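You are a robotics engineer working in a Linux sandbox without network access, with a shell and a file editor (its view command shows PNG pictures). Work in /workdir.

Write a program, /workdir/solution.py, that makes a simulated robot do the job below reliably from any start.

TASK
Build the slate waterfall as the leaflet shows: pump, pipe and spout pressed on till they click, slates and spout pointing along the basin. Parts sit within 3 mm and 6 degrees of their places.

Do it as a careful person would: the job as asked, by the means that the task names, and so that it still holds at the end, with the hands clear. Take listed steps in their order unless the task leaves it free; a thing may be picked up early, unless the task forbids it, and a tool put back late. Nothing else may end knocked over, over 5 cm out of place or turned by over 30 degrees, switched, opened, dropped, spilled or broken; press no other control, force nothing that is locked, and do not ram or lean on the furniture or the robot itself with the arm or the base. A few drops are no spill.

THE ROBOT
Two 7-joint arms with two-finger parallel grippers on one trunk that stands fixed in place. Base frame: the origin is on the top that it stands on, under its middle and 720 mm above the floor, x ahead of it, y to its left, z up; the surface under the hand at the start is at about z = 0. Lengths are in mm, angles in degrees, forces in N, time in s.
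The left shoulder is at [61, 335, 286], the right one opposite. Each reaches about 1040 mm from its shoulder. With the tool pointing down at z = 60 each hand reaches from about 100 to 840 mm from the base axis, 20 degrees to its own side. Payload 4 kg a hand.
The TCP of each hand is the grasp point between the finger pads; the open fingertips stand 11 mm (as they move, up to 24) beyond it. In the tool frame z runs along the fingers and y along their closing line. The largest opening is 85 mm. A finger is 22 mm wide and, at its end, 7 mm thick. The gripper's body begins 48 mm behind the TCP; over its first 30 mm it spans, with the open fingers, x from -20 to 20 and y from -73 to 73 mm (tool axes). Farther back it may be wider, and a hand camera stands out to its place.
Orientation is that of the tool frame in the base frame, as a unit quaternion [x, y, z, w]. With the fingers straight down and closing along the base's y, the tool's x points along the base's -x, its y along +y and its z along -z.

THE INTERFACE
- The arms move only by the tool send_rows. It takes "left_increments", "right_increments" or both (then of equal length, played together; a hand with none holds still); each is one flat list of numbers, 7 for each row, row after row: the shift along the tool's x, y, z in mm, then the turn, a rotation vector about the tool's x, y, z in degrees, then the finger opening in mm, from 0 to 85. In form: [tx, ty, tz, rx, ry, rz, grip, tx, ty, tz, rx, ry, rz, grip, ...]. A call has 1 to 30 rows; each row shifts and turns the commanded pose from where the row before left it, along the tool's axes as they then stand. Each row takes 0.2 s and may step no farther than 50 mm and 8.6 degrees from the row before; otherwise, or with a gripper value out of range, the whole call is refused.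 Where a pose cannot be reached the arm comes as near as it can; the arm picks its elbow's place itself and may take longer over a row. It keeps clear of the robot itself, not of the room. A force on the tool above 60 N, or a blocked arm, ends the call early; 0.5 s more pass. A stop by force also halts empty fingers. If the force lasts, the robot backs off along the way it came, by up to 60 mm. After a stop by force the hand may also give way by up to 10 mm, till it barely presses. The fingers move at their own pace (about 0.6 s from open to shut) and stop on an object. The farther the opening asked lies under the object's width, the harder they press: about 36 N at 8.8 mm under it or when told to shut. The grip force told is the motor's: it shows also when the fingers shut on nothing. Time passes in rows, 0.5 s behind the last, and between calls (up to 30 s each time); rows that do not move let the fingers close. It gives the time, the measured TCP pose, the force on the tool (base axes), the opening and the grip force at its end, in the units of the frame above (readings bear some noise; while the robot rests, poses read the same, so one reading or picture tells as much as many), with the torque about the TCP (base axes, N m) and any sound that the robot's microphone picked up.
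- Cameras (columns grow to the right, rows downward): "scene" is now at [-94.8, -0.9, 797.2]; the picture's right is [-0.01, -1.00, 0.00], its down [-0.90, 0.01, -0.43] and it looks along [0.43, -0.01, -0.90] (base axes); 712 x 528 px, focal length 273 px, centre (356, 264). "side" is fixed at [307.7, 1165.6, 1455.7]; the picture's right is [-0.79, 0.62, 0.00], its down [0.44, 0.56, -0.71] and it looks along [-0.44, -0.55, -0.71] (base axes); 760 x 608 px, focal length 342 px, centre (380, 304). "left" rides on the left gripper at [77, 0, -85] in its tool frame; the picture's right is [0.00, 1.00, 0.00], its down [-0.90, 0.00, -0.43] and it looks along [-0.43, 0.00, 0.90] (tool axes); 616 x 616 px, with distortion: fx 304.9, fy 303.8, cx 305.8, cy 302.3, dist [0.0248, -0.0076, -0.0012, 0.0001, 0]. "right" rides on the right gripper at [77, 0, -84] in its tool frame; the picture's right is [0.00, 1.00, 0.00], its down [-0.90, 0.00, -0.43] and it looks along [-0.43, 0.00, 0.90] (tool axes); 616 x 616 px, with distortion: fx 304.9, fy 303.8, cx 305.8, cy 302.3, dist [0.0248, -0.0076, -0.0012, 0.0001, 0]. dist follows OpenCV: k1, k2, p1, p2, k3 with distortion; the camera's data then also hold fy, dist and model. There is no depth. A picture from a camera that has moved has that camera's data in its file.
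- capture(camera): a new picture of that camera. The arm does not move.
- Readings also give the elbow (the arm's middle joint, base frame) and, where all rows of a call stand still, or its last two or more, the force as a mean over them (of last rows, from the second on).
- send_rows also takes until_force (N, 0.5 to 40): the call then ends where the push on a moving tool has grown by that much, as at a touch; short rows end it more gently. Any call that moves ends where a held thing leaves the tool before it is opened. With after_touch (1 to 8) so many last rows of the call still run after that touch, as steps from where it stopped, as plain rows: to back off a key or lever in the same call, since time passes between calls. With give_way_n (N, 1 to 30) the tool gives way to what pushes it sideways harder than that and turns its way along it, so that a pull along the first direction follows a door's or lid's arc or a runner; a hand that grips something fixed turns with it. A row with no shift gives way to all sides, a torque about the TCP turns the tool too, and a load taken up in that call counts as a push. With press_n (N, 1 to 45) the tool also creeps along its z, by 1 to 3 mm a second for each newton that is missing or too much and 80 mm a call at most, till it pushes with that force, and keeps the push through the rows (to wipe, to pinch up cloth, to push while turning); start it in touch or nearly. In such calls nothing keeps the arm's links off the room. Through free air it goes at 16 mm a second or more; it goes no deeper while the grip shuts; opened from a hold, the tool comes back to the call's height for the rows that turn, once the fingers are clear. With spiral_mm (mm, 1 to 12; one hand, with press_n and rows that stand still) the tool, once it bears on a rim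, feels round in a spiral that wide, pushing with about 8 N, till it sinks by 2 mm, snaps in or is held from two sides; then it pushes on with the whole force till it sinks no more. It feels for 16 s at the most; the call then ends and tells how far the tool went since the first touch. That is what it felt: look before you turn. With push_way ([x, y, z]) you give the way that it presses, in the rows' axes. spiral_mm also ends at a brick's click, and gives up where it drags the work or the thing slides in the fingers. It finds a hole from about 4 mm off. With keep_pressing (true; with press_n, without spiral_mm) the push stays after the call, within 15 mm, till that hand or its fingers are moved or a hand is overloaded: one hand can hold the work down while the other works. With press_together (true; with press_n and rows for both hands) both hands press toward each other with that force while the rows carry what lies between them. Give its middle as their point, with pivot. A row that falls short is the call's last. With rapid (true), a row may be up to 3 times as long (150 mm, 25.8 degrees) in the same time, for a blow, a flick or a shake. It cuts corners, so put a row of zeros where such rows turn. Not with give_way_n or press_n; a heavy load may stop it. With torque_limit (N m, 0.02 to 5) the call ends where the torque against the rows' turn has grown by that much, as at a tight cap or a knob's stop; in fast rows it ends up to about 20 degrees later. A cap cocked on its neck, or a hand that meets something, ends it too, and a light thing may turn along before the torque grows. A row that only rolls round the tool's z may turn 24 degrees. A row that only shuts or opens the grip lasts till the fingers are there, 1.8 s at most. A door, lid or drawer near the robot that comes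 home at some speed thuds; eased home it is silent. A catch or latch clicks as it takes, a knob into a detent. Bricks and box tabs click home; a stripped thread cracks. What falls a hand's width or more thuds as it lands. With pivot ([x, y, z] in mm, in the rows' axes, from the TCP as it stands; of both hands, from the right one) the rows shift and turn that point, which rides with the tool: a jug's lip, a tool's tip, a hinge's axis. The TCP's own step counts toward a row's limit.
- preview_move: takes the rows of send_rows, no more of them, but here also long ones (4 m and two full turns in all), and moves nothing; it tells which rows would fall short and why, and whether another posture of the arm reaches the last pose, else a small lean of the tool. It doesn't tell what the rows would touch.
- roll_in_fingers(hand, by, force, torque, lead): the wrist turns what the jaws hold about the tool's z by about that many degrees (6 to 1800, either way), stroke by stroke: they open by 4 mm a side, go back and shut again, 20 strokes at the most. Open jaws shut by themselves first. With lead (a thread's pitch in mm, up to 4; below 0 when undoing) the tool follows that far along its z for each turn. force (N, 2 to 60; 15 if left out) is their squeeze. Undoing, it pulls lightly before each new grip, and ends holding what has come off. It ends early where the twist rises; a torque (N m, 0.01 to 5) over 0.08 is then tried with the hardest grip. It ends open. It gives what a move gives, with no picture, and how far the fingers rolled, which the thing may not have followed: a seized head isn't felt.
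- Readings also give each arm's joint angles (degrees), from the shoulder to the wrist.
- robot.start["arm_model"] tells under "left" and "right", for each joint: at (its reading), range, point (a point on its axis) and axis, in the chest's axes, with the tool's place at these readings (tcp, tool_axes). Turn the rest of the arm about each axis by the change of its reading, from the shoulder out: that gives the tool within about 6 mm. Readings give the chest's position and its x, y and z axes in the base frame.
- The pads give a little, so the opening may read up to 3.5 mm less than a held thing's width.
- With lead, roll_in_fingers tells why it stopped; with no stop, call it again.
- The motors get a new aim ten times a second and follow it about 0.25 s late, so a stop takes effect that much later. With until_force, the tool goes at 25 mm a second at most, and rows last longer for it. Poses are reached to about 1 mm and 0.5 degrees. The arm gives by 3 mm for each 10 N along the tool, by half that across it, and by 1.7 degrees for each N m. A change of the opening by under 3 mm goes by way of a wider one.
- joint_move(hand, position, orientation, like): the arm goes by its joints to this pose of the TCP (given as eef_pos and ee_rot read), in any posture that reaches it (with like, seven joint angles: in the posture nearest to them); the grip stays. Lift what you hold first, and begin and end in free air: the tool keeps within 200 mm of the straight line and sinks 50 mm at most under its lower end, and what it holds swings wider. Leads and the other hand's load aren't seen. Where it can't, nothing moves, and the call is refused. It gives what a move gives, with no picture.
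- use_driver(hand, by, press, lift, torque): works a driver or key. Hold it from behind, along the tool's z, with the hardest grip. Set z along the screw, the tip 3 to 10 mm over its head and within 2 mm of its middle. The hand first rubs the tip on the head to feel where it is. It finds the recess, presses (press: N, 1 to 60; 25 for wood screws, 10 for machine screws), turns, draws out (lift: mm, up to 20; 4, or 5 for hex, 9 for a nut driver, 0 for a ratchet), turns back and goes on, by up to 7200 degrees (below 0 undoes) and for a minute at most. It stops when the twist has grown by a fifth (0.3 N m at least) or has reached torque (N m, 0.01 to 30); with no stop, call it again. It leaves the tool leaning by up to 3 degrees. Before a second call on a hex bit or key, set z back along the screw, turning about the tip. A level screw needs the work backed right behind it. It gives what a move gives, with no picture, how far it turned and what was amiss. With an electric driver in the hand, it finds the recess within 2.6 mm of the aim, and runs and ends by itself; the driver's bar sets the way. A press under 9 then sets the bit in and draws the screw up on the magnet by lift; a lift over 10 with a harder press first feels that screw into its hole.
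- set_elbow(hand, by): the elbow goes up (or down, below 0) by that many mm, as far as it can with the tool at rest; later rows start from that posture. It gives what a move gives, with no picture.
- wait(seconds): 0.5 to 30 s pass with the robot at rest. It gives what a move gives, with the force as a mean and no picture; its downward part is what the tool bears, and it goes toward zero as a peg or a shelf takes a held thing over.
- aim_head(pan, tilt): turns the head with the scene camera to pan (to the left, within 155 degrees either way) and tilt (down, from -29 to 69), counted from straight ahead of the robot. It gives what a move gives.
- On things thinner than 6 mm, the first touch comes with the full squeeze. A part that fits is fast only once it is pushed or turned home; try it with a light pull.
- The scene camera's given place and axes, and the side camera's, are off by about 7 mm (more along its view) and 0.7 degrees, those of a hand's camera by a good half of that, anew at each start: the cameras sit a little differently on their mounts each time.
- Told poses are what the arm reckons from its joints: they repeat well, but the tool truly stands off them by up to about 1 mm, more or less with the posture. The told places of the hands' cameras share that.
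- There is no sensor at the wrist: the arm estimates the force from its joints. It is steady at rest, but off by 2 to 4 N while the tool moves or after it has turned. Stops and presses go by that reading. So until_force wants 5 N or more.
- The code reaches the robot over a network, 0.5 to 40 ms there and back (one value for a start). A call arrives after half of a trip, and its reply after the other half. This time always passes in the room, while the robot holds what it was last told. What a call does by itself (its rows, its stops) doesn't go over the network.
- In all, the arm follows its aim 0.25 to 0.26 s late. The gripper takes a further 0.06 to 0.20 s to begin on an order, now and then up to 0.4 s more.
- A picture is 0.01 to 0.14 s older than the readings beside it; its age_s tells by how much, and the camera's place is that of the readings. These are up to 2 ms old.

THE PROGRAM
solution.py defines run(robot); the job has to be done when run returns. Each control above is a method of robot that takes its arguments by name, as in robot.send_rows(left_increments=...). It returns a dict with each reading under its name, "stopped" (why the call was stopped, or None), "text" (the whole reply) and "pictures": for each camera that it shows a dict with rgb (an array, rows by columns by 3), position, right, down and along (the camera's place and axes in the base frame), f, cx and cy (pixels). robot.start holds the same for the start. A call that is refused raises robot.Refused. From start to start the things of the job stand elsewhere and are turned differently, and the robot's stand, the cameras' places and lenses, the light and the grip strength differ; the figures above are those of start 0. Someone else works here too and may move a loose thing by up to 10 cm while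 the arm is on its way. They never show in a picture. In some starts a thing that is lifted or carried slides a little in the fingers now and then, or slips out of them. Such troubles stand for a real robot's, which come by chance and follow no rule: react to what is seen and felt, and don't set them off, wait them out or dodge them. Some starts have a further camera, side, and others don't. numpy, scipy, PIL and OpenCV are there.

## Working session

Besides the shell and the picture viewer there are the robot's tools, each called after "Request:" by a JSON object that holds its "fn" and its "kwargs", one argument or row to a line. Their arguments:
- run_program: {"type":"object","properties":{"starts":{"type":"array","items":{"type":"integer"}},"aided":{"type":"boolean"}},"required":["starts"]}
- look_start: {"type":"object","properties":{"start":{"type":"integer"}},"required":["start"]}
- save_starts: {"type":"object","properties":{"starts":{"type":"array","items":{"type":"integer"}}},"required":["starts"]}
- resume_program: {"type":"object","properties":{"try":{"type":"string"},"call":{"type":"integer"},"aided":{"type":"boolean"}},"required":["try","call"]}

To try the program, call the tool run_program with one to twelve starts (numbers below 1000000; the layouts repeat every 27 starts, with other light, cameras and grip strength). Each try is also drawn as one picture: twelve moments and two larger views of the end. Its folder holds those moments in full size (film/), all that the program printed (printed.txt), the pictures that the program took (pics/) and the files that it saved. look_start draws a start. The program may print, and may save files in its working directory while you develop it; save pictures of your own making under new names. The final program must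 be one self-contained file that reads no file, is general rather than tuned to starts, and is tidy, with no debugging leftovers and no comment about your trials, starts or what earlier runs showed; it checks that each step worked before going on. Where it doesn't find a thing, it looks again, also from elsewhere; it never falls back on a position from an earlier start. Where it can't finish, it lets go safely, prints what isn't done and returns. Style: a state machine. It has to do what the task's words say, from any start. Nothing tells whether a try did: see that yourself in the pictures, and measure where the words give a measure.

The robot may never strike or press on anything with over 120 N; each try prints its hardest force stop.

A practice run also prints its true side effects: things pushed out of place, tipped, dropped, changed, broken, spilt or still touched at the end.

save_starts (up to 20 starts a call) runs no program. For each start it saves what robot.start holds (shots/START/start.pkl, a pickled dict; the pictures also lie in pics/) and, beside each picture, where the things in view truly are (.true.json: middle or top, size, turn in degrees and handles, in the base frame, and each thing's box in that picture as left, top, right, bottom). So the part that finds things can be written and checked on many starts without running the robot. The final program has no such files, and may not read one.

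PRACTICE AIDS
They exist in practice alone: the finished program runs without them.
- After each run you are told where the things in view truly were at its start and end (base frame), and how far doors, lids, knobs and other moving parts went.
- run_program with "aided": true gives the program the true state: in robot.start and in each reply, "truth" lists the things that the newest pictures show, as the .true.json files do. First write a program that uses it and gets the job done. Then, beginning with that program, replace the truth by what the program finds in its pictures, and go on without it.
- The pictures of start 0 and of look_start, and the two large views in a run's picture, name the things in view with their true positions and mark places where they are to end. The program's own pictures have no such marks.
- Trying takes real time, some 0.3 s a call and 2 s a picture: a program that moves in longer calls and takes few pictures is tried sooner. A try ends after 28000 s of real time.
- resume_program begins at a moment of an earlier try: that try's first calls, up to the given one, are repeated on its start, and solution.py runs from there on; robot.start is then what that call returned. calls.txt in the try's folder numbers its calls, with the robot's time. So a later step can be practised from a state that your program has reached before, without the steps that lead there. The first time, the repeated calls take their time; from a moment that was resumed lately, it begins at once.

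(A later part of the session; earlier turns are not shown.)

```bash
cd /workdir; cat src/35_fit.py src/37_find.py
```

```text
# ---------------------------------------------------------------- fitting shapes to pictures

@dataclass
class Matches:
    """Edge points of a shape in one picture, each with the picture's edge nearest to it."""
    local: np.ndarray           # the points in the camera's frame
    slope: np.ndarray           # pixels that a point moves across its edge for each mm along the camera's axes
    offset: np.ndarray          # pixels from the point to the picture's edge
    quality: np.ndarray
    weight: np.ndarray

    def trust(self, tolerance):
        return self.weight * self.quality * np.clip(1 - (self.offset / tolerance) ** 2, 0, 1) ** 2

    def jacobian(self, frame):
        """Change of the points' places with a small twist of the shape in a frame (given in the camera's)."""
        slope, points = self.slope @ frame[:3, :3], carry(inverse(frame), self.local)
        return np.c_[slope, np.radians(np.cross(points, slope))]


@dataclass(order=True)
class Fit:
    score: float                # the share of the expected edges that the pictures show
    pose: np.ndarray = field(compare=False)


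FREE, LEVEL, STANDING = (30,) * 6, (30, 30, 30, 0.01, 0.01, 30), (40, 40, 0.01, 0.01, 0.01, 20)


def match_edges(shape, pose, view, reach, others=()):
    """Looks for the shape's edges within `reach` pixels of where the pose puts them."""
    relative = inverse(view.pose) @ pose
    index, outline = shape.seen_from(inverse(relative)[:3, 3])
    local = carry(relative, shape.points[index])
    colours = shape.colours[shape.solid_of[index]]
    keep = view.shows(view.pixels(local)) & (local[:, 2] > 25) & shape.sharp[index]
    for other, other_pose in others:
        into = inverse(other_pose) @ view.pose
        keep[keep] = ~other.hides(carry(into, local[keep]), into[:3, 3], 0.7)
    if keep.sum() < 3:
        return None
    index, outline, local, colours = index[keep], outline[keep], local[keep], colours[keep]
    pixels = view.pixels(local)
    motion = np.stack([view.pixels(local + 0.1 * axis) - pixels for axis in np.eye(3)], axis=-1) / 0.1
    along = np.einsum("nij,nj->ni", motion, shape.tangents[index] @ relative[:3, :3].T)
    across = unit(along[:, ::-1] * [1, -1])
    across *= np.sign(np.einsum("ni,nij,nj->n", across, motion, shape.outward[index] @ relative[:3, :3].T))[:, None]

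    steps = np.arange(-reach - 3, reach + 3.1, 0.5)
    spots = pixels[:, None] + steps[:, None] * across[:, None]
    profile = np.mean([sample(view.rgb, spots + side * unit(along)[:, None]) for side in (-1.2, 0, 1.2)], axis=0)
    change = ndimage.gaussian_filter1d(profile, 1.4, axis=1, order=1) * 2
    steep = length(change)
    contrast = length(change / (ndimage.uniform_filter1d(profile, 7, axis=1) + 20))
    quality = contrast ** 2 / (contrast ** 2 + 0.05 ** 2)
    share = np.zeros_like(steep)
    for colour in set(colours):
        share[colours == colour] = sample(view.share(colour), spots[colours == colour]) / 255
    inside, outside = np.roll(share, 4, axis=1), np.roll(share, -5, axis=1)
    own = np.clip(2.5 * np.maximum(inside, np.roll(share, 6, axis=1)), 0, 1)
    quality *= 0.35 + 0.65 * own
    merit = quality * np.sqrt(contrast) * (1 - 0.6 * outside * outline[:, None]) * np.exp(-(steps / reach) ** 2)
    merit *= (steep >= np.roll(steep, 1, axis=1)) & (steep > np.roll(steep, -1, axis=1)) & (np.abs(steps) <= reach)
    rows, best = np.arange(len(index)), merit.argmax(axis=1)
    before, peak, after = (steep[rows, best + k] for k in (-1, 0, 1))
    offset = steps[best] + 0.25 * np.clip((after - before) / np.maximum(2 * peak - before - after, 1e-6), -1, 1)
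    return Matches(local, np.einsum("ni,nij->nj", across, motion), offset, quality[rows, best] * (merit[rows, best] > 0),
                   shape.spans[index] * length(along))


def fit_edges(shape, pose, views, reaches=(6, 4, 3, 2, 2), others=(), frame=None, spread=FREE, expected=None):
    """Moves the pose till the shape's edges lie on those of the pictures.

    It is held to the expected pose (or the given one) by `spread`: mm along and degrees about the frame's axes.
    """
    frame = shift(*carry(pose, shape.middle)) if frame is None else frame
    expected = pose if expected is None else expected
    stiffness = np.diag(np.asarray(spread, float) ** -2.0)
    for reach in (*reaches, None):
        found = [(view, match_edges(shape, pose, view, reach or 2, others)) for view in views]
        found = [(view, matches) for view, matches in found if matches is not None]
        if reach is None or not found:
            extent = sum(matches.weight.sum() for _, matches in found)
            return Fit(float(sum(matches.trust(2.5).sum() for _, matches in found) / max(extent, 60)), pose)
        jacobian = np.vstack([matches.jacobian(inverse(view.pose) @ frame) for view, matches in found])
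        offset = np.concatenate([matches.offset for _, matches in found])
        weight = np.concatenate([matches.weight * matches.quality for _, matches in found])
        drift = inverse(frame) @ pose @ inverse(expected) @ frame
        step = robust_step(jacobian, offset, weight, reach, stiffness, np.r_[drift[:3, 3], turn_vector(drift)])
        pose = frame @ twist(step) @ inverse(frame) @ pose


def robust_step(jacobian, offset, weight, reach, stiffness, drift):
    """The step that best explains the offsets, with stray ones left out."""
    step = np.zeros(len(drift))
    for scale in np.geomspace(reach, max(0.5, reach / 5), 5):
        trust = 0.015 * weight / (1 + ((offset - jacobian @ step) / scale) ** 2) ** 1.5
        step = np.linalg.solve(jacobian.T * trust @ jacobian + stiffness, jacobian.T @ (trust * offset) - stiffness @ drift)
    return step


def fit_held(shape, hold, tool, view, others):
    """How the shape sits between the fingers (in the tool frame), given how it sat when last seen or when taken."""
    def fit_from(pose, reaches, spread):
        fit = fit_edges(shape, tool @ pose, [view], reaches, others, tool @ shift(z=12), spread, tool @ hold.pose)
        return Fit(fit.score, inverse(tool) @ fit.pose)

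    fresh = hold.score == 1
    kept = fit_from(hold.pose, (6, 4, 3, 2), (2, 1.5, 1.5, 1, 3, 2)) if fresh else fit_from(hold.pose, (3, 2), (0.4,) * 6)
    if kept.score > 0.92 * hold.score:
        return kept
    starts = [about((0, 0, 12), turn(Y_AXIS, angle)) @ shift(z=drop) @ hold.pose
              for drop, angle in ((0, 0), (5, 0), (10, 0), (-5, 0), (0, 7), (0, -7), (6, 7), (6, -7))]
    moved = max(fit_from(pose, (12, 8, 6, 4, 3, 2), (8, 1, 10, 1.5, 15, 3)) for pose in starts)
    return moved if moved.score > kept.score + 0.05 else kept


def align_mount(mount, shape, views, poses):
    """Sets the mount so that the poses at which single views show a level shape agree. Gives that pose and the misfit."""
    points = shape.points[shape.sharp][::5]
    seen = [view.project(carry(pose, points)) for view, pose in zip(views, poses)]
    shown = [view.shows(pixels) for view, pixels in zip(views, seen)]

    def misfit(unknowns):
        mount.error = twist(unknowns[4:])
        moved = carry(levelled(poses[0]) @ shift(*unknowns[:3]) @ turn(Z_AXIS, unknowns[3]), points)
        offsets = [(view.project(moved) - pixels)[mask].ravel() / np.sqrt(mask.sum())
                   for view, pixels, mask in zip(views, seen, shown)]
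        return np.concatenate([*offsets, unknowns[4:] / [15, 15, 30, 2, 2, 2]])

    unknowns = least_squares(misfit, np.zeros(10)).x
    return levelled(poses[0]) @ shift(*unknowns[:3]) @ turn(Z_AXIS, unknowns[3]), length(misfit(unknowns)) / len(views) ** 0.5


# ---------------------------------------------------------------- finding things

GROUND_STEP = 5
UNSEEN = 0.35                   # what a hidden piece of an outline counts for, between a wrong one (0) and a right one (1)
UPRIGHT_TURNS = spins(36)
ANY_TURNS = tuple(spin @ swing(up, Z_AXIS) for up in sphere_points(40) for spin in spins(10))


def find_board(view):
    """The board's pose, but for a half turn, from a picture of the whole bench; and how plainly it shows."""
    step, half = 5.0, 170
    origin = view.on_level(view.centre, 0)[0]
    xs, ys = np.meshgrid(*[np.arange(-half, half + 1) * step] * 2)
    pixels = view.project(origin + np.stack([xs, ys, 0 * xs], axis=-1))
    light = cv2.GaussianBlur(sample(view.log_colours() @ np.float32([0, 2.5, -1.5]), pixels), (0, 0), 1.3)
    light[~view.shows(pixels)] = np.nan
    best = 0.0, None
    for angle in np.arange(-90, 90, 1.5):
        turned = cv2.warpAffine(light, cv2.getRotationMatrix2D((half, half), angle, 1), light.shape, borderValue=np.nan)
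        slopes = np.nan_to_num(np.gradient(turned))
        squares = slopes * slopes
        along_y, along_x = np.tanh(slopes / 0.08) * (squares / (squares.sum(axis=0) + 1e-6)) ** 2
        for level in range(-170, 171, 10):
            scale = view.eye[2] / (view.eye[2] - level)
            a, b = (round(size * scale / step) for size in BOARD[1][:2])
            sides, ends = cv2.blur(along_y, (2 * a + 1, 1))[:, a:-a], cv2.blur(along_x, (1, 2 * b + 1))[b:-b]
            scores = (sides[:-2 * b] - sides[2 * b:]) / 3 + (ends[:, :-2 * a] - ends[:, 2 * a:]) / 6
            _, score, _, (column, row) = cv2.minMaxLoc(scores)
            if score > best[0]:
                middle = origin + carry(turn(Z_AXIS, angle), step * np.array([column + a - half, row + b - half, 0]))
                best = score, shift(*(view.eye + (middle - view.eye) / scale)) @ turn(Z_AXIS, angle)
    return best[1], best[0]


def find_rim(views, around):
    """The pose near the given one at which the pictures best show the basin's rim."""
    step, half = 2, 130
    xs, ys = np.meshgrid(*[np.arange(-half, half + 1) * step] * 2)
    pattern = np.full((81, 111), -0.5, np.float32)
    pattern[4:-4, 4:-4], pattern[7:-7, 7:-7] = 1, 0
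    fits = []
    for turned in (around @ turn(Z_AXIS, angle) for angle in range(-60, 61, 2)):
        points = carry(turned, np.stack([xs, ys, 0 * xs + RIM], axis=-1))
        share = np.mean([sample(view.share("basin"), view.project(points)) for view in views], axis=0, dtype=np.float32)
        _, score, _, corner = cv2.minMaxLoc(cv2.matchTemplate(share, pattern, cv2.TM_CCORR))
        fits.append(Fit(score, turned @ shift(*step * (np.add(corner, (55, 40)) - half))))
    return max(fits).pose


def board_colour(views, board):
    """How the pictures render the bare board: the yellower half of its top, with stray colours left out."""
    spots = carry(board, np.array(grid(range(-400, 341, 10), range(-120, 121, 10), (0,), 0))[:, :3])
    logs = []
    for view in views:
        pixels = view.project(spots)
        logs.append(sample(view.log_colours(), pixels[None])[0][view.shows(pixels)])
    logs = np.vstack(logs)
    tones = (logs @ TO_TONES)[:, :2]
    chosen = tones.sum(axis=1) >= np.median(tones.sum(axis=1))
    for _ in range(3):
        distance = length(tones - np.median(tones[chosen], axis=0))
        chosen = distance <= max(0.07, distance.min())
    return np.median(logs[chosen], axis=0)


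def likely_spots(shape, views, ground):
    """The points over the ground (a grid) where the pictures show a patch of the shape's colour and size, the best first."""
    colour = "leaf" if "leaf" in shape.colours else shape.colours[0]
    points = ground + Z_AXIS * min(np.ptp(shape.corners[:, 2]) / 2, 40)
    total, weight = 0.0, 1e-7
    for view in views:
        pixels = view.project(points)
        nearness = view.shows(pixels) / length(points - view.eye) ** 2
        total += nearness * sample(view.share(colour), pixels) / 255
        weight += nearness
    size = np.median(np.ptp(shape.corners, axis=0)) / GROUND_STEP
    patch = ndimage.white_tophat(total / weight, int(2.5 * size))
    patch = ndimage.gaussian_filter(patch, size / 3) - 0.7 * ndimage.gaussian_filter(patch, size)
    peaks = (patch == ndimage.maximum_filter(patch, int(size) + 7)) & (patch > 0.03)
    return points[peaks][np.argsort(-patch[peaks])]


class Silhouettes:
    """Compares many poses of a shape at once with the patches of its colours in the pictures."""

    def __init__(self, shape, views):
        self.shape, self.views, self.maps = shape, views, []
        colours, self.layers = np.unique(shape.colours, return_inverse=True)
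        self.centres = np.array([corners.mean(axis=0) for corners, _ in shape.solids])
        for view in views:
            maps = np.array([cv2.GaussianBlur(np.minimum(view.share(colour) / np.float32(190), 1), (0, 0), 1.0)
                             for colour in colours])
            maps[:, view.blocked > 0] = maps[:, [0, -1]] = maps[:, :, [0, -1]] = np.nan
            self.maps.append(maps)

    def outline(self, view, poses):
        eyes = np.einsum("nji,nj->ni", poses[:, :3, :3], view.eye - poses[:, :3, 3])
        sights = ((eyes - self.shape.middle) @ SIGHT_LINES.T).argmax(axis=1)
        return [table[sights] for table in self.shape.outlines]

    @staticmethod
    def pixels(view, poses, points):
        """Rows and columns of points given in the shape's frame, a set of them for each pose."""
        relative = inverse(view.pose) @ poses
        local = points.reshape(len(poses), -1, 3) @ relative[:, :3, :3].transpose(0, 2, 1) + relative[:, None, :3, 3]
        pixels = view.pixels(local.reshape(points.shape)).round().astype(int)
        return pixels[..., 1].clip(0, view.height - 1), pixels[..., 0].clip(0, view.width - 1)

    def score(self, poses):
        """How well the shape's colours fill its outline, and nothing beyond it."""
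        total = np.zeros(len(poses))
        for view, maps in zip(self.views, self.maps):
            points, across, solids = self.outline(view, poses)
            probes = np.stack([points - 2 * across, (points + self.centres[solids]) / 2, points + 3 * across], axis=1)
            shares = maps[(self.layers[solids][:, None], *self.pixels(view, poses, probes))]
            total += np.nan_to_num([0.5, 0.5, -1] @ shares, nan=UNSEEN).mean(axis=1)
        return total / len(self.views)

    def improve(self, poses, reach, ground, level):
        """Draws the outlines toward the borders of the patches within reach (mm), and the shape toward the ground."""
        steps, lever = np.linspace(-reach, reach, 8), self.shape.radius
        stiffness = np.tile(np.diag([0.3, 0.3, 0.3, 1e9 if level else 0.3, 1e9 if level else 0.3, 0.3]), (len(poses), 1, 1))
        up = np.c_[poses[:, 2, :3], np.zeros((len(poses), 3))][..., None]
        lowest = (poses[:, 2, :3] @ self.shape.corners.T).min(axis=1) + poses[:, 2, 3]
        stiffness += 0.5 * up @ up.transpose(0, 2, 1)
        pull = 0.5 * up * (ground - lowest)[:, None, None]
        for view, maps in zip(self.views, self.maps):
            points, across, solids = self.outline(view, poses)
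            probes = points[:, :, None] + steps[:, None] * across[:, :, None]
            shares = maps[(self.layers[solids][..., None], *self.pixels(view, poses, probes))]
            drops = np.nan_to_num(-np.diff(shares)).clip(0, 1) ** 2
            jacobian = np.concatenate([across, np.cross(points - self.shape.middle, across) / lever], axis=2)
            stiffness += jacobian.transpose(0, 2, 1) @ (jacobian * drops.sum(axis=2, keepdims=True))
            pull += jacobian.transpose(0, 2, 1) @ (drops @ (steps[1:] + steps[:-1])[:, None] / 2)
        step = np.linalg.solve(stiffness, pull)[..., 0]
        return poses @ placed(Rotation.from_rotvec(step[:, 3:] / lever).as_matrix(), self.shape.middle,
                              self.shape.middle + step[:, :3])


def placed(rotations, point, targets):
    """Poses with these rotations that put the point at the targets."""
    poses = np.tile(np.eye(4), (len(rotations), 1, 1))
    poses[:, :3, :3], poses[:, :3, 3] = rotations, targets - rotations @ point
    return poses


def search_poses(silhouettes, spot, floor, level):
    """Likely poses of a shape that shows at the spot and rests at the floor's height, the best first."""
    shape, eye = silhouettes.shape, silhouettes.views[0].eye
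    rotations = np.array(UPRIGHT_TURNS if level else UPRIGHT_TURNS + ANY_TURNS)[:, :3, :3]
    heights = floor + (rotations[:, 2] @ (shape.middle - shape.corners).T).max(axis=1)
    poses = placed(rotations, shape.middle, eye + (spot - eye) * (heights[:, None] - eye[2]) / (spot[2] - eye[2]))
    for reach, survivors in zip(np.geomspace(10 + shape.radius / 4, 4, 9), (400, 150, 90, 60, 40, 30, 30, 30, 30)):
        poses = silhouettes.improve(poses, reach, floor, level)
        poses = poses[np.argsort(-silhouettes.score(poses))[:survivors]]
    return poses[silhouettes.score(poses) > UNSEEN + 0.03]


def clearest(views, spot, radius):
    """The three pictures, at most, that show the room around the spot best."""
    shown = np.array([view.shows(view.project(spot + 0.7 * radius * SIGHT_LINES)).mean() for view in views])
    merit = (shown > 0.4) * shown ** 3 / [length(view.eye - spot) for view in views]
    return [views[i] for i in np.argsort(-merit)[:3] if merit[i] > 0.4 * merit.max()]


def identify(part, views, spot, floor, others=(), plausible=lambda pose: 1.0):
    """The best fit of the part near the spot; its score also tells how well the part's colours fill it."""
    def fit_from(pose):
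        fit = fit_edges(shape, pose, views, (8, 6, 4, 3, 2), others, spread=LEVEL if tilt(pose) < 0.1 else FREE)
        fit.score *= np.sqrt(np.clip(silhouettes.score(fit.pose[None])[0], 0, 1)) * plausible(fit.pose)
        return fit

    shape, nothing = part.shape, Fit(0.0, shift(*spot))
    views = clearest(views, spot, shape.radius)
    if not views:
        return nothing
    silhouettes = Silhouettes(shape, views)
    distinct = list(search_poses(silhouettes, spot, floor, True)[:1])
    for pose in () if part.fitted else search_poses(silhouettes, spot, floor, False):
        if all(part.misplacement(pose, other)[1] > 12 for other in distinct):
            distinct.append(pose)
    best = max(map(fit_from, distinct[:4]), default=nothing)
    if best.score < 0.2:
        return best
    flips = [turn(Z_AXIS, 180), turn(X_AXIS, 180), turn(Y_AXIS, 180), turn(X_AXIS, 90)][:1 if part.fitted else 4]
    best = max(best, *(fit_from(best.pose @ about(shape.middle, flip)) for flip in flips))
    if not part.fitted and tilt(best.pose) < 15:
        level = levelled(best.pose, shape.middle)
        best = max(best, fit_from(level), fit_from(level @ turn(X_AXIS, 0.2)))
    return best


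def calibrate(mount, basin, views, ground):
    """Sets the mount from pictures of the basin from several sides. Gives the basin's pose, or None if they disagree."""
    mount.error, pose = np.eye(4), None
    for spot in likely_spots(basin.shape, views, ground)[:1]:
        fits = [identify(basin, [view], spot, spot[2] - basin.shape.middle[2]) for view in views]
        for _ in range(3):
            good = [(view, fit.pose) for view, fit in zip(views, fits) if fit.score > max(0.45, 0.75 * max(fits).score)]
            if len(good) < 3:
                return None
            pose, misfit = align_mount(mount, basin.shape, *zip(*good))
            fits = [fit_edges(basin.shape, pose, [view], (3, 2, 2), spread=(30, 30, 30, 1, 1, 30)) for view in views]
        mount.calibrated = len(good) > 3 and misfit < 0.8
    for view in views:
        view.blocked = view.covered()
    return pose if mount.calibrated else None
```

```bash
cd /workdir; cat src/40_kin.py src/50_arm.py
```

```text
# ---------------------------------------------------------------- kinematics and clearance

class Chain:
    """The kinematics of one arm; every method works on many postures at once."""

    def __init__(self, model, chest):
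        self.at = np.array(model["at"], float)
        self.low, self.high = np.array(model["range"], float).T + [[3.0], [-3.0]]
        self.points = carry(chest, model["point"])
        self.axes = unit(np.array(model["axis"]) @ chest[:3, :3].T)
        self.cross = np.array([np.cross(np.eye(3), axis) for axis in self.axes])
        self.tool = shift(*carry(chest, model["tcp"]))
        axes = chest[:3, :3] @ np.array(model["tool_axes"]).T
        self.tool[:3, :3] = Rotation.from_matrix(axes).as_matrix()
        self.shoulder = self.points[1]

    def forward(self, joints):
        """Tool poses, joint points and joint axes."""
        angles = np.radians(np.atleast_2d(joints) - self.at)
        count = len(angles)
        rotation, offset = np.tile(np.eye(3), (count, 1, 1)), np.zeros((count, 3))
        points, axes = np.empty((count, 7, 3)), np.empty((count, 7, 3))
        for i, cross in enumerate(self.cross):
            points[:, i] = rotation @ self.points[i] + offset
            axes[:, i] = rotation @ self.axes[i]
            angle = angles[:, i, None, None]
            rotation = rotation @ (np.eye(3) + np.sin(angle) * cross + (1 - np.cos(angle)) * (cross @ cross))
            offset = points[:, i] - rotation @ self.points[i]
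        tools = np.tile(np.eye(4), (count, 1, 1))
        tools[:, :3, :3], tools[:, :3, 3] = rotation, offset
        return tools @ self.tool, points, axes

    def places(self, joints):
        return self.forward(joints)[0][:, :3, 3]

    def solve(self, targets, seeds, elbow_turn=None, rounds=30):
        """Joint angles for the target poses, and which of them were reached."""
        targets, joints = np.asarray(targets), np.array(seeds, float)
        lever = 300.0
        for round_ in range(rounds + 1):
            tools, points, axes = self.forward(joints)
            miss = Rotation.from_matrix(targets[:, :3, :3] @ tools[:, :3, :3].transpose(0, 2, 1)).as_rotvec()
            error = np.c_[(targets[:, :3, 3] - tools[:, :3, 3]) / lever, miss]
            size = length(error)
            if round_ == rounds or (elbow_turn is None and size.max() < 1e-4):
                return joints, size < 2e-3
            columns = np.concatenate([np.cross(axes, tools[:, None, :3, 3] - points) / lever, axes], axis=2)
            pull = np.zeros_like(joints)
            if elbow_turn is not None:
                pull[:, 2] = np.radians(np.clip(elbow_turn - joints[:, 2], -15, 15)) * (round_ < rounds - 5)
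            error = error * np.minimum(1, 0.6 / np.maximum(size, 1e-9))[:, None]
            error -= np.einsum("njk,nj->nk", columns, pull)
            damping = (1e-4 + 0.03 * np.minimum(size, 1))[:, None, None] * np.eye(6)
            step = columns @ np.linalg.solve(columns.transpose(0, 2, 1) @ columns + damping, error[..., None])
            joints = np.clip(joints + np.degrees(step[..., 0] + pull), self.low, self.high)

    def postures(self, targets, elbow_turn=0.0, bend=60.0):
        """Elbow-up postures for the target poses, and which of them were reached."""
        targets = np.asarray(targets)
        seeds = np.tile([0.0, 25.0, elbow_turn, 100.0, 0.0, bend, 0.0], (len(targets), 1))
        wrist = targets[:, :3, 3] - targets[:, :3, 2] * length(self.points[5] - self.tool[:3, 3]) - self.shoulder
        seeds[:, 0] = np.degrees(np.arctan2(wrist[:, 1], wrist[:, 0])) * np.sign(self.axes[0, 2])
        tools, _, axes = self.forward(seeds)
        rest = Rotation.from_matrix(targets[:, :3, :3] @ tools[:, :3, :3].transpose(0, 2, 1)).as_quat()
        seeds[:, 6] = wrap(2 * np.degrees(np.arctan2(np.sum(rest[:, :3] * axes[:, 6], axis=1), rest[:, 3])))
        return self.solve(targets, np.clip(seeds, self.low, self.high), elbow_turn)


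class Boxes:
    """Obstacles, each a pose with its lowest and highest corner, and perhaps a padding all round."""

    def __init__(self, boxes):
        self.into = np.float32([inverse(pose @ shift(*(np.add(low, high) / 2))) for pose, low, high, *_ in boxes])
        self.half = np.float32([np.subtract(high, low) / 2 for _, low, high, *_ in boxes])
        self.padding = np.float32([sum(box[3:]) for box in boxes])

    def distances(self, points, which):
        into = self.into[which]
        x, y, z = (np.abs(into[:, :3, :3] @ points.T + into[:, :3, 3:]) - self.half[which, :, None]).swapaxes(0, 1)
        outside = np.sqrt(np.maximum(x, 0) ** 2 + np.maximum(y, 0) ** 2 + np.maximum(z, 0) ** 2)
        return outside + np.minimum(np.maximum(np.maximum(x, y), z), 0) - self.padding[which, None]

    def clearance(self, centres, radii, ample=40.0):
        """For each set of balls (sets x balls x 3), the least distance to any box, if that is less than ample."""
        sets = centres.reshape(-1, *centres.shape[-2:]).astype(np.float32)
        middles = (sets.min(axis=1) + sets.max(axis=1)) / 2
        bounds = (length(sets - middles[:, None]) + radii).max(axis=1)
        near = self.distances(middles, slice(None)) < bounds + ample
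        least = np.full(len(sets), float(ample))
        for box in np.flatnonzero(near.any(axis=1)):
            distances = self.distances(sets[near[box]].reshape(-1, 3), [box]).reshape(-1, sets.shape[1])
            least[near[box]] = np.minimum(least[near[box]], (distances - radii).min(axis=1))
        return least.reshape(centres.shape[:-2])


def top_of(boxes, points):
    """The height of the highest of the upright boxes under or over each point."""
    top = np.full(points.shape[:-1], -1000.0)
    for pose, low, high in boxes:
        local = carry(inverse(pose), points)[..., :2]
        within = np.all((local >= low[:2]) & (local <= high[:2]), axis=-1)
        top[within] = np.maximum(top[within], pose[2, 3] + high[2])
    return top


def fingertip(opening):
    """How far the fingertips stand beyond the grasp point."""
    return float(np.sqrt(57.15 ** 2 - (opening / 2 - 5.3) ** 2) - 32.4)


@cache
def hand_balls(opening):
    """Balls (x, y, z, radius) that fill the gripper and its camera, in the tool frame."""
    tip, inner = fingertip(opening), opening / 2
    finger = (grid((-9, -4.5, 0, 4.5, 9), (inner + 1.5, inner + 6), (tip - 1.5,), 1.5)
              + grid((-7.3, 0, 7.3), (inner + 3.7,), tip - np.arange(6, 36, 7), 3.7)
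              + grid((-3.5, 3.5), (inner + 9,), tip - np.arange(12, 40, 8), 4.5))
    for y, z in np.linspace((inner + 12, tip - 47), (16, -80), 4):
        finger += grid((-11, 0, 11), (y,), (z,), 8.5)
    for y, z in np.linspace((inner + 24, tip - 52), (56 + opening / 10, -63 - 0.29 * opening), 4):
        finger += grid((-6, 6), (y,), (z,), 8.5)
    finger = np.array(finger + grid((0,), (40,), (-82,), 14))
    body = (grid((-8, 8), (-10, 10), (-59, -76), 12) + grid((-22, 22), (-18, 18), (-97,), 15)
            + grid((0,), (0,), (-118, -140), 40) + grid((-45,), (-8, 8), (-96, -112), 16)
            + grid((53,), (0,), (-110,), 17) + grid((81,), (-8, 8), (-99,), 19) + grid((58,), (-26, 0, 26), (-155,), 27))
    return np.vstack([finger, finger * [1, -1, 1, 1], body])


def hand_solids(opening):
    """The corners of the convex pieces of the gripper that its own camera sees, in the tool frame."""
    tip, inner = fingertip(opening), opening / 2
    knuckle = block(-19, 19, inner + 3, inner + 33, tip - 58, tip - 42)
    finger = [block(-11, 11, inner, inner + 8, tip - 38, tip), block(-8, 8, inner + 2, inner + 14, tip - 45, tip - 6),
              np.vstack([knuckle, block(-14, 14, inner + 2, inner + 20, tip - 45, tip - 37), block(-20, 20, 6, 75, -85, -75)])]
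    return finger + [piece * [1, -1, 1] for piece in finger] + [np.vstack([oblong(-15, 15, -22, 22, -48), oblong(-32, 32, -35, 35, -84)])]


def placed_balls(poses, balls):
    poses = np.asarray(poses)
    return balls[:, :3] @ poses[:, :3, :3].transpose(0, 2, 1) + poses[:, None, :3, 3], balls[:, 3]


def arm_balls(points, axes):
    """Centres and radii of balls that fill the links between the given joints."""
    centres, radii = [], []
    for a, b, shares, radius in ((1, 3, np.linspace(0.2, 0.88, 6), 54), (3, 5, np.linspace(0.17, 0.85, 5), 52),
                                 (5, 6, np.linspace(0.25, 1, 4), 42)):
        centres += [points[:, a] + share * (points[:, b] - points[:, a]) for share in shares]
        radii += [radius] * len(shares)
    for joint, offset, radius in ((3, 30, 56), (5, 20, 45)):
        centres += [points[:, joint] + side * offset * axes[:, joint] for side in (-1, 1)]
        radii += [radius] * 2
    return np.stack(centres, axis=1), np.array(radii, float)


def beam(start, end, radius):
    """The obstacle made of all that is within the radius of the line from start to end."""
    return shift(*start) @ swing(Z_AXIS, end - start + 1e-6), (0, 0, 0), (0, 0, length(end - start)), radius


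# ---------------------------------------------------------------- moving an arm

class Setback(Exception):
    """A step did not work out; the state machine takes stock and tries again."""


class Arm:
    """One arm: its readings, straight moves, planned moves and pictures."""

    def __init__(self, name, robot, readings):
        self.name, self.robot, self.readings = name, robot, readings
        chest = shift(*readings["chest position"])
        chest[:3, :3] = np.array(readings["chest axes"]).T
        self.chain = Chain(readings["arm_model"][name], chest)
        self.mount = Mount()
        self.camera = inverse(self.pose) @ View(readings["pictures"][name], self.mount).told
        self.aim = self.pose        # the pose that it was last told to take
        self.rest = self.joints     # the posture that it waits in while the other arm works
        self.clicks = 0             # the joints that were heard to snap shut, less those that came apart
        self.opening = 85.0
        self.load = None            # the part in the fingers
        self.hold = None            # its fit in the tool frame
        self.held_width = 0.0

    def reading(self, key):
        return np.array(self.readings[f"{self.name}_{key}"], float)

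    @property
    def pose(self):
        pose = shift(*self.reading("eef_pos"))
        pose[:3, :3] = Rotation.from_quat(self.reading("ee_rot")).as_matrix()
        return pose

    @property
    def joints(self):
        return self.reading("joint angles")

    @property
    def width(self):
        return float(self.reading("width"))

    @property
    def resting(self):
        return bool(np.abs(self.joints - self.rest).max() < 8)

    def balls(self):
        """Balls that fill the hand and what it holds."""
        if self.load is None:
            return hand_balls(self.opening)
        load = self.load.balls()
        return np.vstack([hand_balls(self.width), np.c_[carry(self.hold.pose, load[:, :3]), load[:, 3]]])

    def column(self):
        shoulder = self.chain.shoulder
        return [beam(shoulder * [1, 1, 0], shoulder, 49), beam(shoulder, shoulder, 72)]

    def body(self):
        """The arm at rest, as an obstacle for the other one."""
        tools, points, _ = self.chain.forward(self.rest)
        links = [beam(points[0, a], points[0, b], radius) for a, b, radius in ((1, 3, 60), (3, 3, 85), (3, 5, 60), (5, 6, 60))]
        return self.column() + links + [(tools[0], (-60, -80, -180), (105, 80, 25))]

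    def waiting_posture(self, swing_out, reach, height):
        """The posture with the hand down, that far from the shoulder and swung outward by that angle."""
        x, y, _ = self.chain.shoulder
        pose = shift(x, y, height) @ turn(Z_AXIS, np.sign(y) * swing_out) @ shift(reach) @ turn(Z_AXIS, 180) @ TOOL_DOWN
        return self.chain.postures([pose])[0][0]

    @cached_property
    def ring_road(self):
        return np.array([self.waiting_posture(angle, reach, height) for angle in range(-75, 76, 25)
                         for reach, height in ((230, 230), (260, 310), (370, 215))])

    def solids(self):
        """The corners of convex pieces that hide from another camera what the arm hides."""
        tools, points, _ = self.chain.forward(self.joints)
        joints = [self.chain.shoulder * [1, 1, 0], *points[0, [1, 3, 5]], carry(tools[0], (0, 0, -110))]
        links = [np.vstack([a + 52 * SIGHT_LINES, b + 52 * SIGHT_LINES]) for a, b in zip(joints, joints[1:])]
        return links + [carry(tools[0], piece) for piece in (*hand_solids(self.width), block(30, 100, -50, 50, -180, -85))]

    def note(self, reply):
        self.readings.update(reply)
        if reply["stopped"] or max(gap(self.aim, self.pose)) > 8:
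            self.aim = self.pose
        for line in reply["text"].splitlines():
            if line.startswith("heard:"):
                self.clicks += len(re.findall("snap|click", line)) - line.count("pop")
        if self.load is not None:
            self.load.pose = self.pose @ self.hold.pose
            if self.width < self.held_width - 7:
                part, self.load = self.load, None
                raise Setback(f"the {part.name} slipped out of the fingers")
        return reply

    def holding_at(self, pose):
        """The tool's pose that puts the load at the given one."""
        return pose @ inverse(self.hold.pose)

    def play(self, steps, **options):
        """Moves the aim by the steps, each a pose in the tool frame, till something stops the arm."""
        for first in range(0, len(steps), 30):
            rows = []
            for step in steps[first:first + 30]:
                rows += [*step[:3, 3].tolist(), *turn_vector(step).tolist(), self.opening]
                self.aim = self.aim @ step
            reply = self.note(self.robot.send_rows(**{f"{self.name}_increments": rows}, **options))
            if reply["stopped"]:
                break
        return reply

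    def slide(self, target, pace=25.0, **options):
        """Moves in a straight line, by `pace` mm a row at the most."""
        distance, angle = gap(self.aim, target)
        count = int(max(distance / pace, angle / 6)) + 1
        poses = [between(self.aim, target, i / count) for i in range(count + 1)]
        return self.play([inverse(a) @ b for a, b in zip(poses, poses[1:])], **options)

    def push_down(self, force):
        self.play([np.eye(4)] * 3, press_n=force, push_way=(-self.pose[2, :3]).tolist())
        self.aim = self.pose

    def set_fingers(self, opening):
        self.opening = float(np.clip(opening, 0, 85))
        return self.play([np.eye(4)])

    def swing_to(self, joints):
        tool = self.chain.forward(joints)[0][0]
        reply = self.robot.joint_move(hand=self.name, position=tool[:3, 3].tolist(), like=joints.tolist(),
                                      orientation=Rotation.from_matrix(tool[:3, :3]).as_quat().tolist())
        self.aim = tool
        return self.note(reply)


class Space:
    """What one arm has to keep clear of, and the postures and routes that do so."""

    def __init__(self, arm, boxes):
        self.arm, self.chain = arm, arm.chain
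        self.for_links, self.for_hand = Boxes(boxes), Boxes(boxes + arm.column())

    def hand_room(self, tools, balls):
        return self.for_hand.clearance(*placed_balls(tools, balls))

    def track_room(self, tracks, balls):
        """The hand's least clearance along each track, from whose last pose but one the search goes outward."""
        room = np.full(len(tracks), np.inf)
        for tools in np.roll(tracks.swapaxes(0, 1), 2, axis=0):
            open_ = room > 0
            room[open_] = np.minimum(room[open_], self.hand_room(tools[open_], balls))
        return room

    def link_room(self, joints, balls):
        """Clearance of the links from the surroundings, and of the hand from its own upper arm."""
        tools, points, axes = self.chain.forward(joints)
        centres, radii = placed_balls(tools, balls)
        shoulder, upper = points[:, None, 1], points[:, None, 3] - points[:, None, 1]
        share = np.clip(np.sum((centres - shoulder) * upper, axis=2) / np.sum(upper * upper, axis=2), 0, 1)
        own = (length(centres - shoulder - share[..., None] * upper) - radii - 75).min(axis=1)
        return np.minimum(self.for_links.clearance(*arm_balls(points, axes)), own)

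    def room(self, joints, balls):
        return np.minimum(self.hand_room(self.chain.forward(joints)[0], balls), self.link_room(joints, balls))

    def reach(self, tracks, balls):
        """For each track of tool poses: the posture to begin it in, and the strain of following it."""
        tracks = np.asarray(tracks)
        first, strain = np.zeros((len(tracks), 7)), np.full(len(tracks), np.inf)
        for elbow_turn, bend in ((0, 60), (0, -40), (35, 60), (-35, 60)):
            open_ = np.flatnonzero(np.isinf(strain))
            if not len(open_):
                break
            joints, good = self.chain.postures(tracks[open_, 0], elbow_turn, bend)
            first[open_], worst = joints, np.zeros(len(open_))
            for k in range(tracks.shape[1]):
                before = joints
                joints, reached = self.chain.solve(tracks[open_, k], before, rounds=10)
                room = self.link_room(joints, balls)
                slack = np.minimum(joints - self.chain.low, self.chain.high - joints).min(axis=1)
                good &= reached & (room > 4) & (np.abs(joints - before).max(axis=1) < 40) & (joints[:, 3] > 14)
                worst = np.maximum(worst, np.clip(1 - slack / 8, 0, 1) + np.clip(1 - room / 20, 0, 1)
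                                   + np.clip(2 - joints[:, 3] / 20, 0, 2) + np.clip(1 - np.abs(joints[:, 5]) / 15, 0, 1))
            strain[open_[good]] = worst[good] + abs(elbow_turn) / 70
        return first, strain

    def route(self, goal, balls, margin=14.0):
        """The postures to pass through on the way to the goal, or None."""
        start = self.arm.joints
        end_room = np.minimum(self.room([start, goal], balls) - 1.5, margin)
        end_points = self.chain.places([start, goal])

        def clear(joints):
            needed = (end_room + 0.15 * length(self.chain.places(joints)[:, None] - end_points)).min(axis=1)
            return self.room(joints, balls) >= np.minimum(needed, margin)

        def passable(a, b):
            joints = np.linspace(a, b, int(np.abs(b - a) @ [12, 12, 9, 9, 5, 6, 2] / 25) + 3)
            return clear(joints[1::8]).all() and clear(joints).all()

        if passable(start, goal):
            return self.legs(start, goal)
        nodes = self.waypoints(start, goal)
        nodes = np.vstack([start, goal, nodes[clear(nodes)]])
        points = self.chain.places(nodes)
        costs = np.abs(nodes[:, None] - nodes).max(axis=2) + length(points[:, None] - points) / 8 + 25
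        passed = set()
        for _ in range(300):
            previous = dijkstra(costs, indices=1, return_predecessors=True)[1]
            if previous[0] < 0:
                break
            path = [0]
            while path[-1] != 1:
                path.append(previous[path[-1]])
            for a, b in itertools.pairwise(path):
                if (a, b) not in passed and not passable(nodes[a], nodes[b]):
                    # Legs that run close beside a barred one are tried later.
                    near_a, near_b = (np.exp(-(length(points - points[end]) / 90) ** 2) for end in (a, b))
                    costs += 4 * np.outer(near_a, near_b)
                    costs += 4 * np.outer(near_b, near_a)
                    costs[a, b] = costs[b, a] = np.inf
                    break
                passed.add((a, b))
            else:
                return [posture for a, b in itertools.pairwise(path) for posture in self.legs(nodes[a], nodes[b])]
        return None

    def legs(self, a, b):
        """Splits a move of the joints till the tool keeps near the straight line in each piece."""
        points = self.chain.places(np.linspace(a, b, 15))
        stray = length(points - np.linspace(points[0], points[-1], 15)).max()
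        if stray < 150 and points[:, 2].min() > points[[0, -1], 2].min() - 35:
            return [b]
        return self.legs(a, (a + b) / 2) + self.legs((a + b) / 2, b)

    def waypoints(self, start, goal):
        """Postures above the ends and along the way between them, and some close around the shoulder."""
        seeds, targets = [], []
        for share in (0, 0.25, 0.5, 0.75, 1):
            joints = start + share * (goal - start)
            tool = self.chain.forward(joints)[0][0]
            sideways = [(0, 0), (70, 0), (-70, 0), (0, 70), (0, -70), (-150, 0)]
            moved = [shift(x, y, rise) @ tool for rise in (-40, 0, 35, 75, 120, 170) for x, y in sideways]
            targets += moved + [tool @ shift(z=-back) for back in (40, 100)]
            seeds += [joints] * (len(targets) - len(seeds))
        around = self.arm.ring_road.copy()
        around[:, 6] = (start[6] + goal[6]) / 2
        return np.vstack([self.chain.solve(targets, seeds, rounds=12)[0], around])
```

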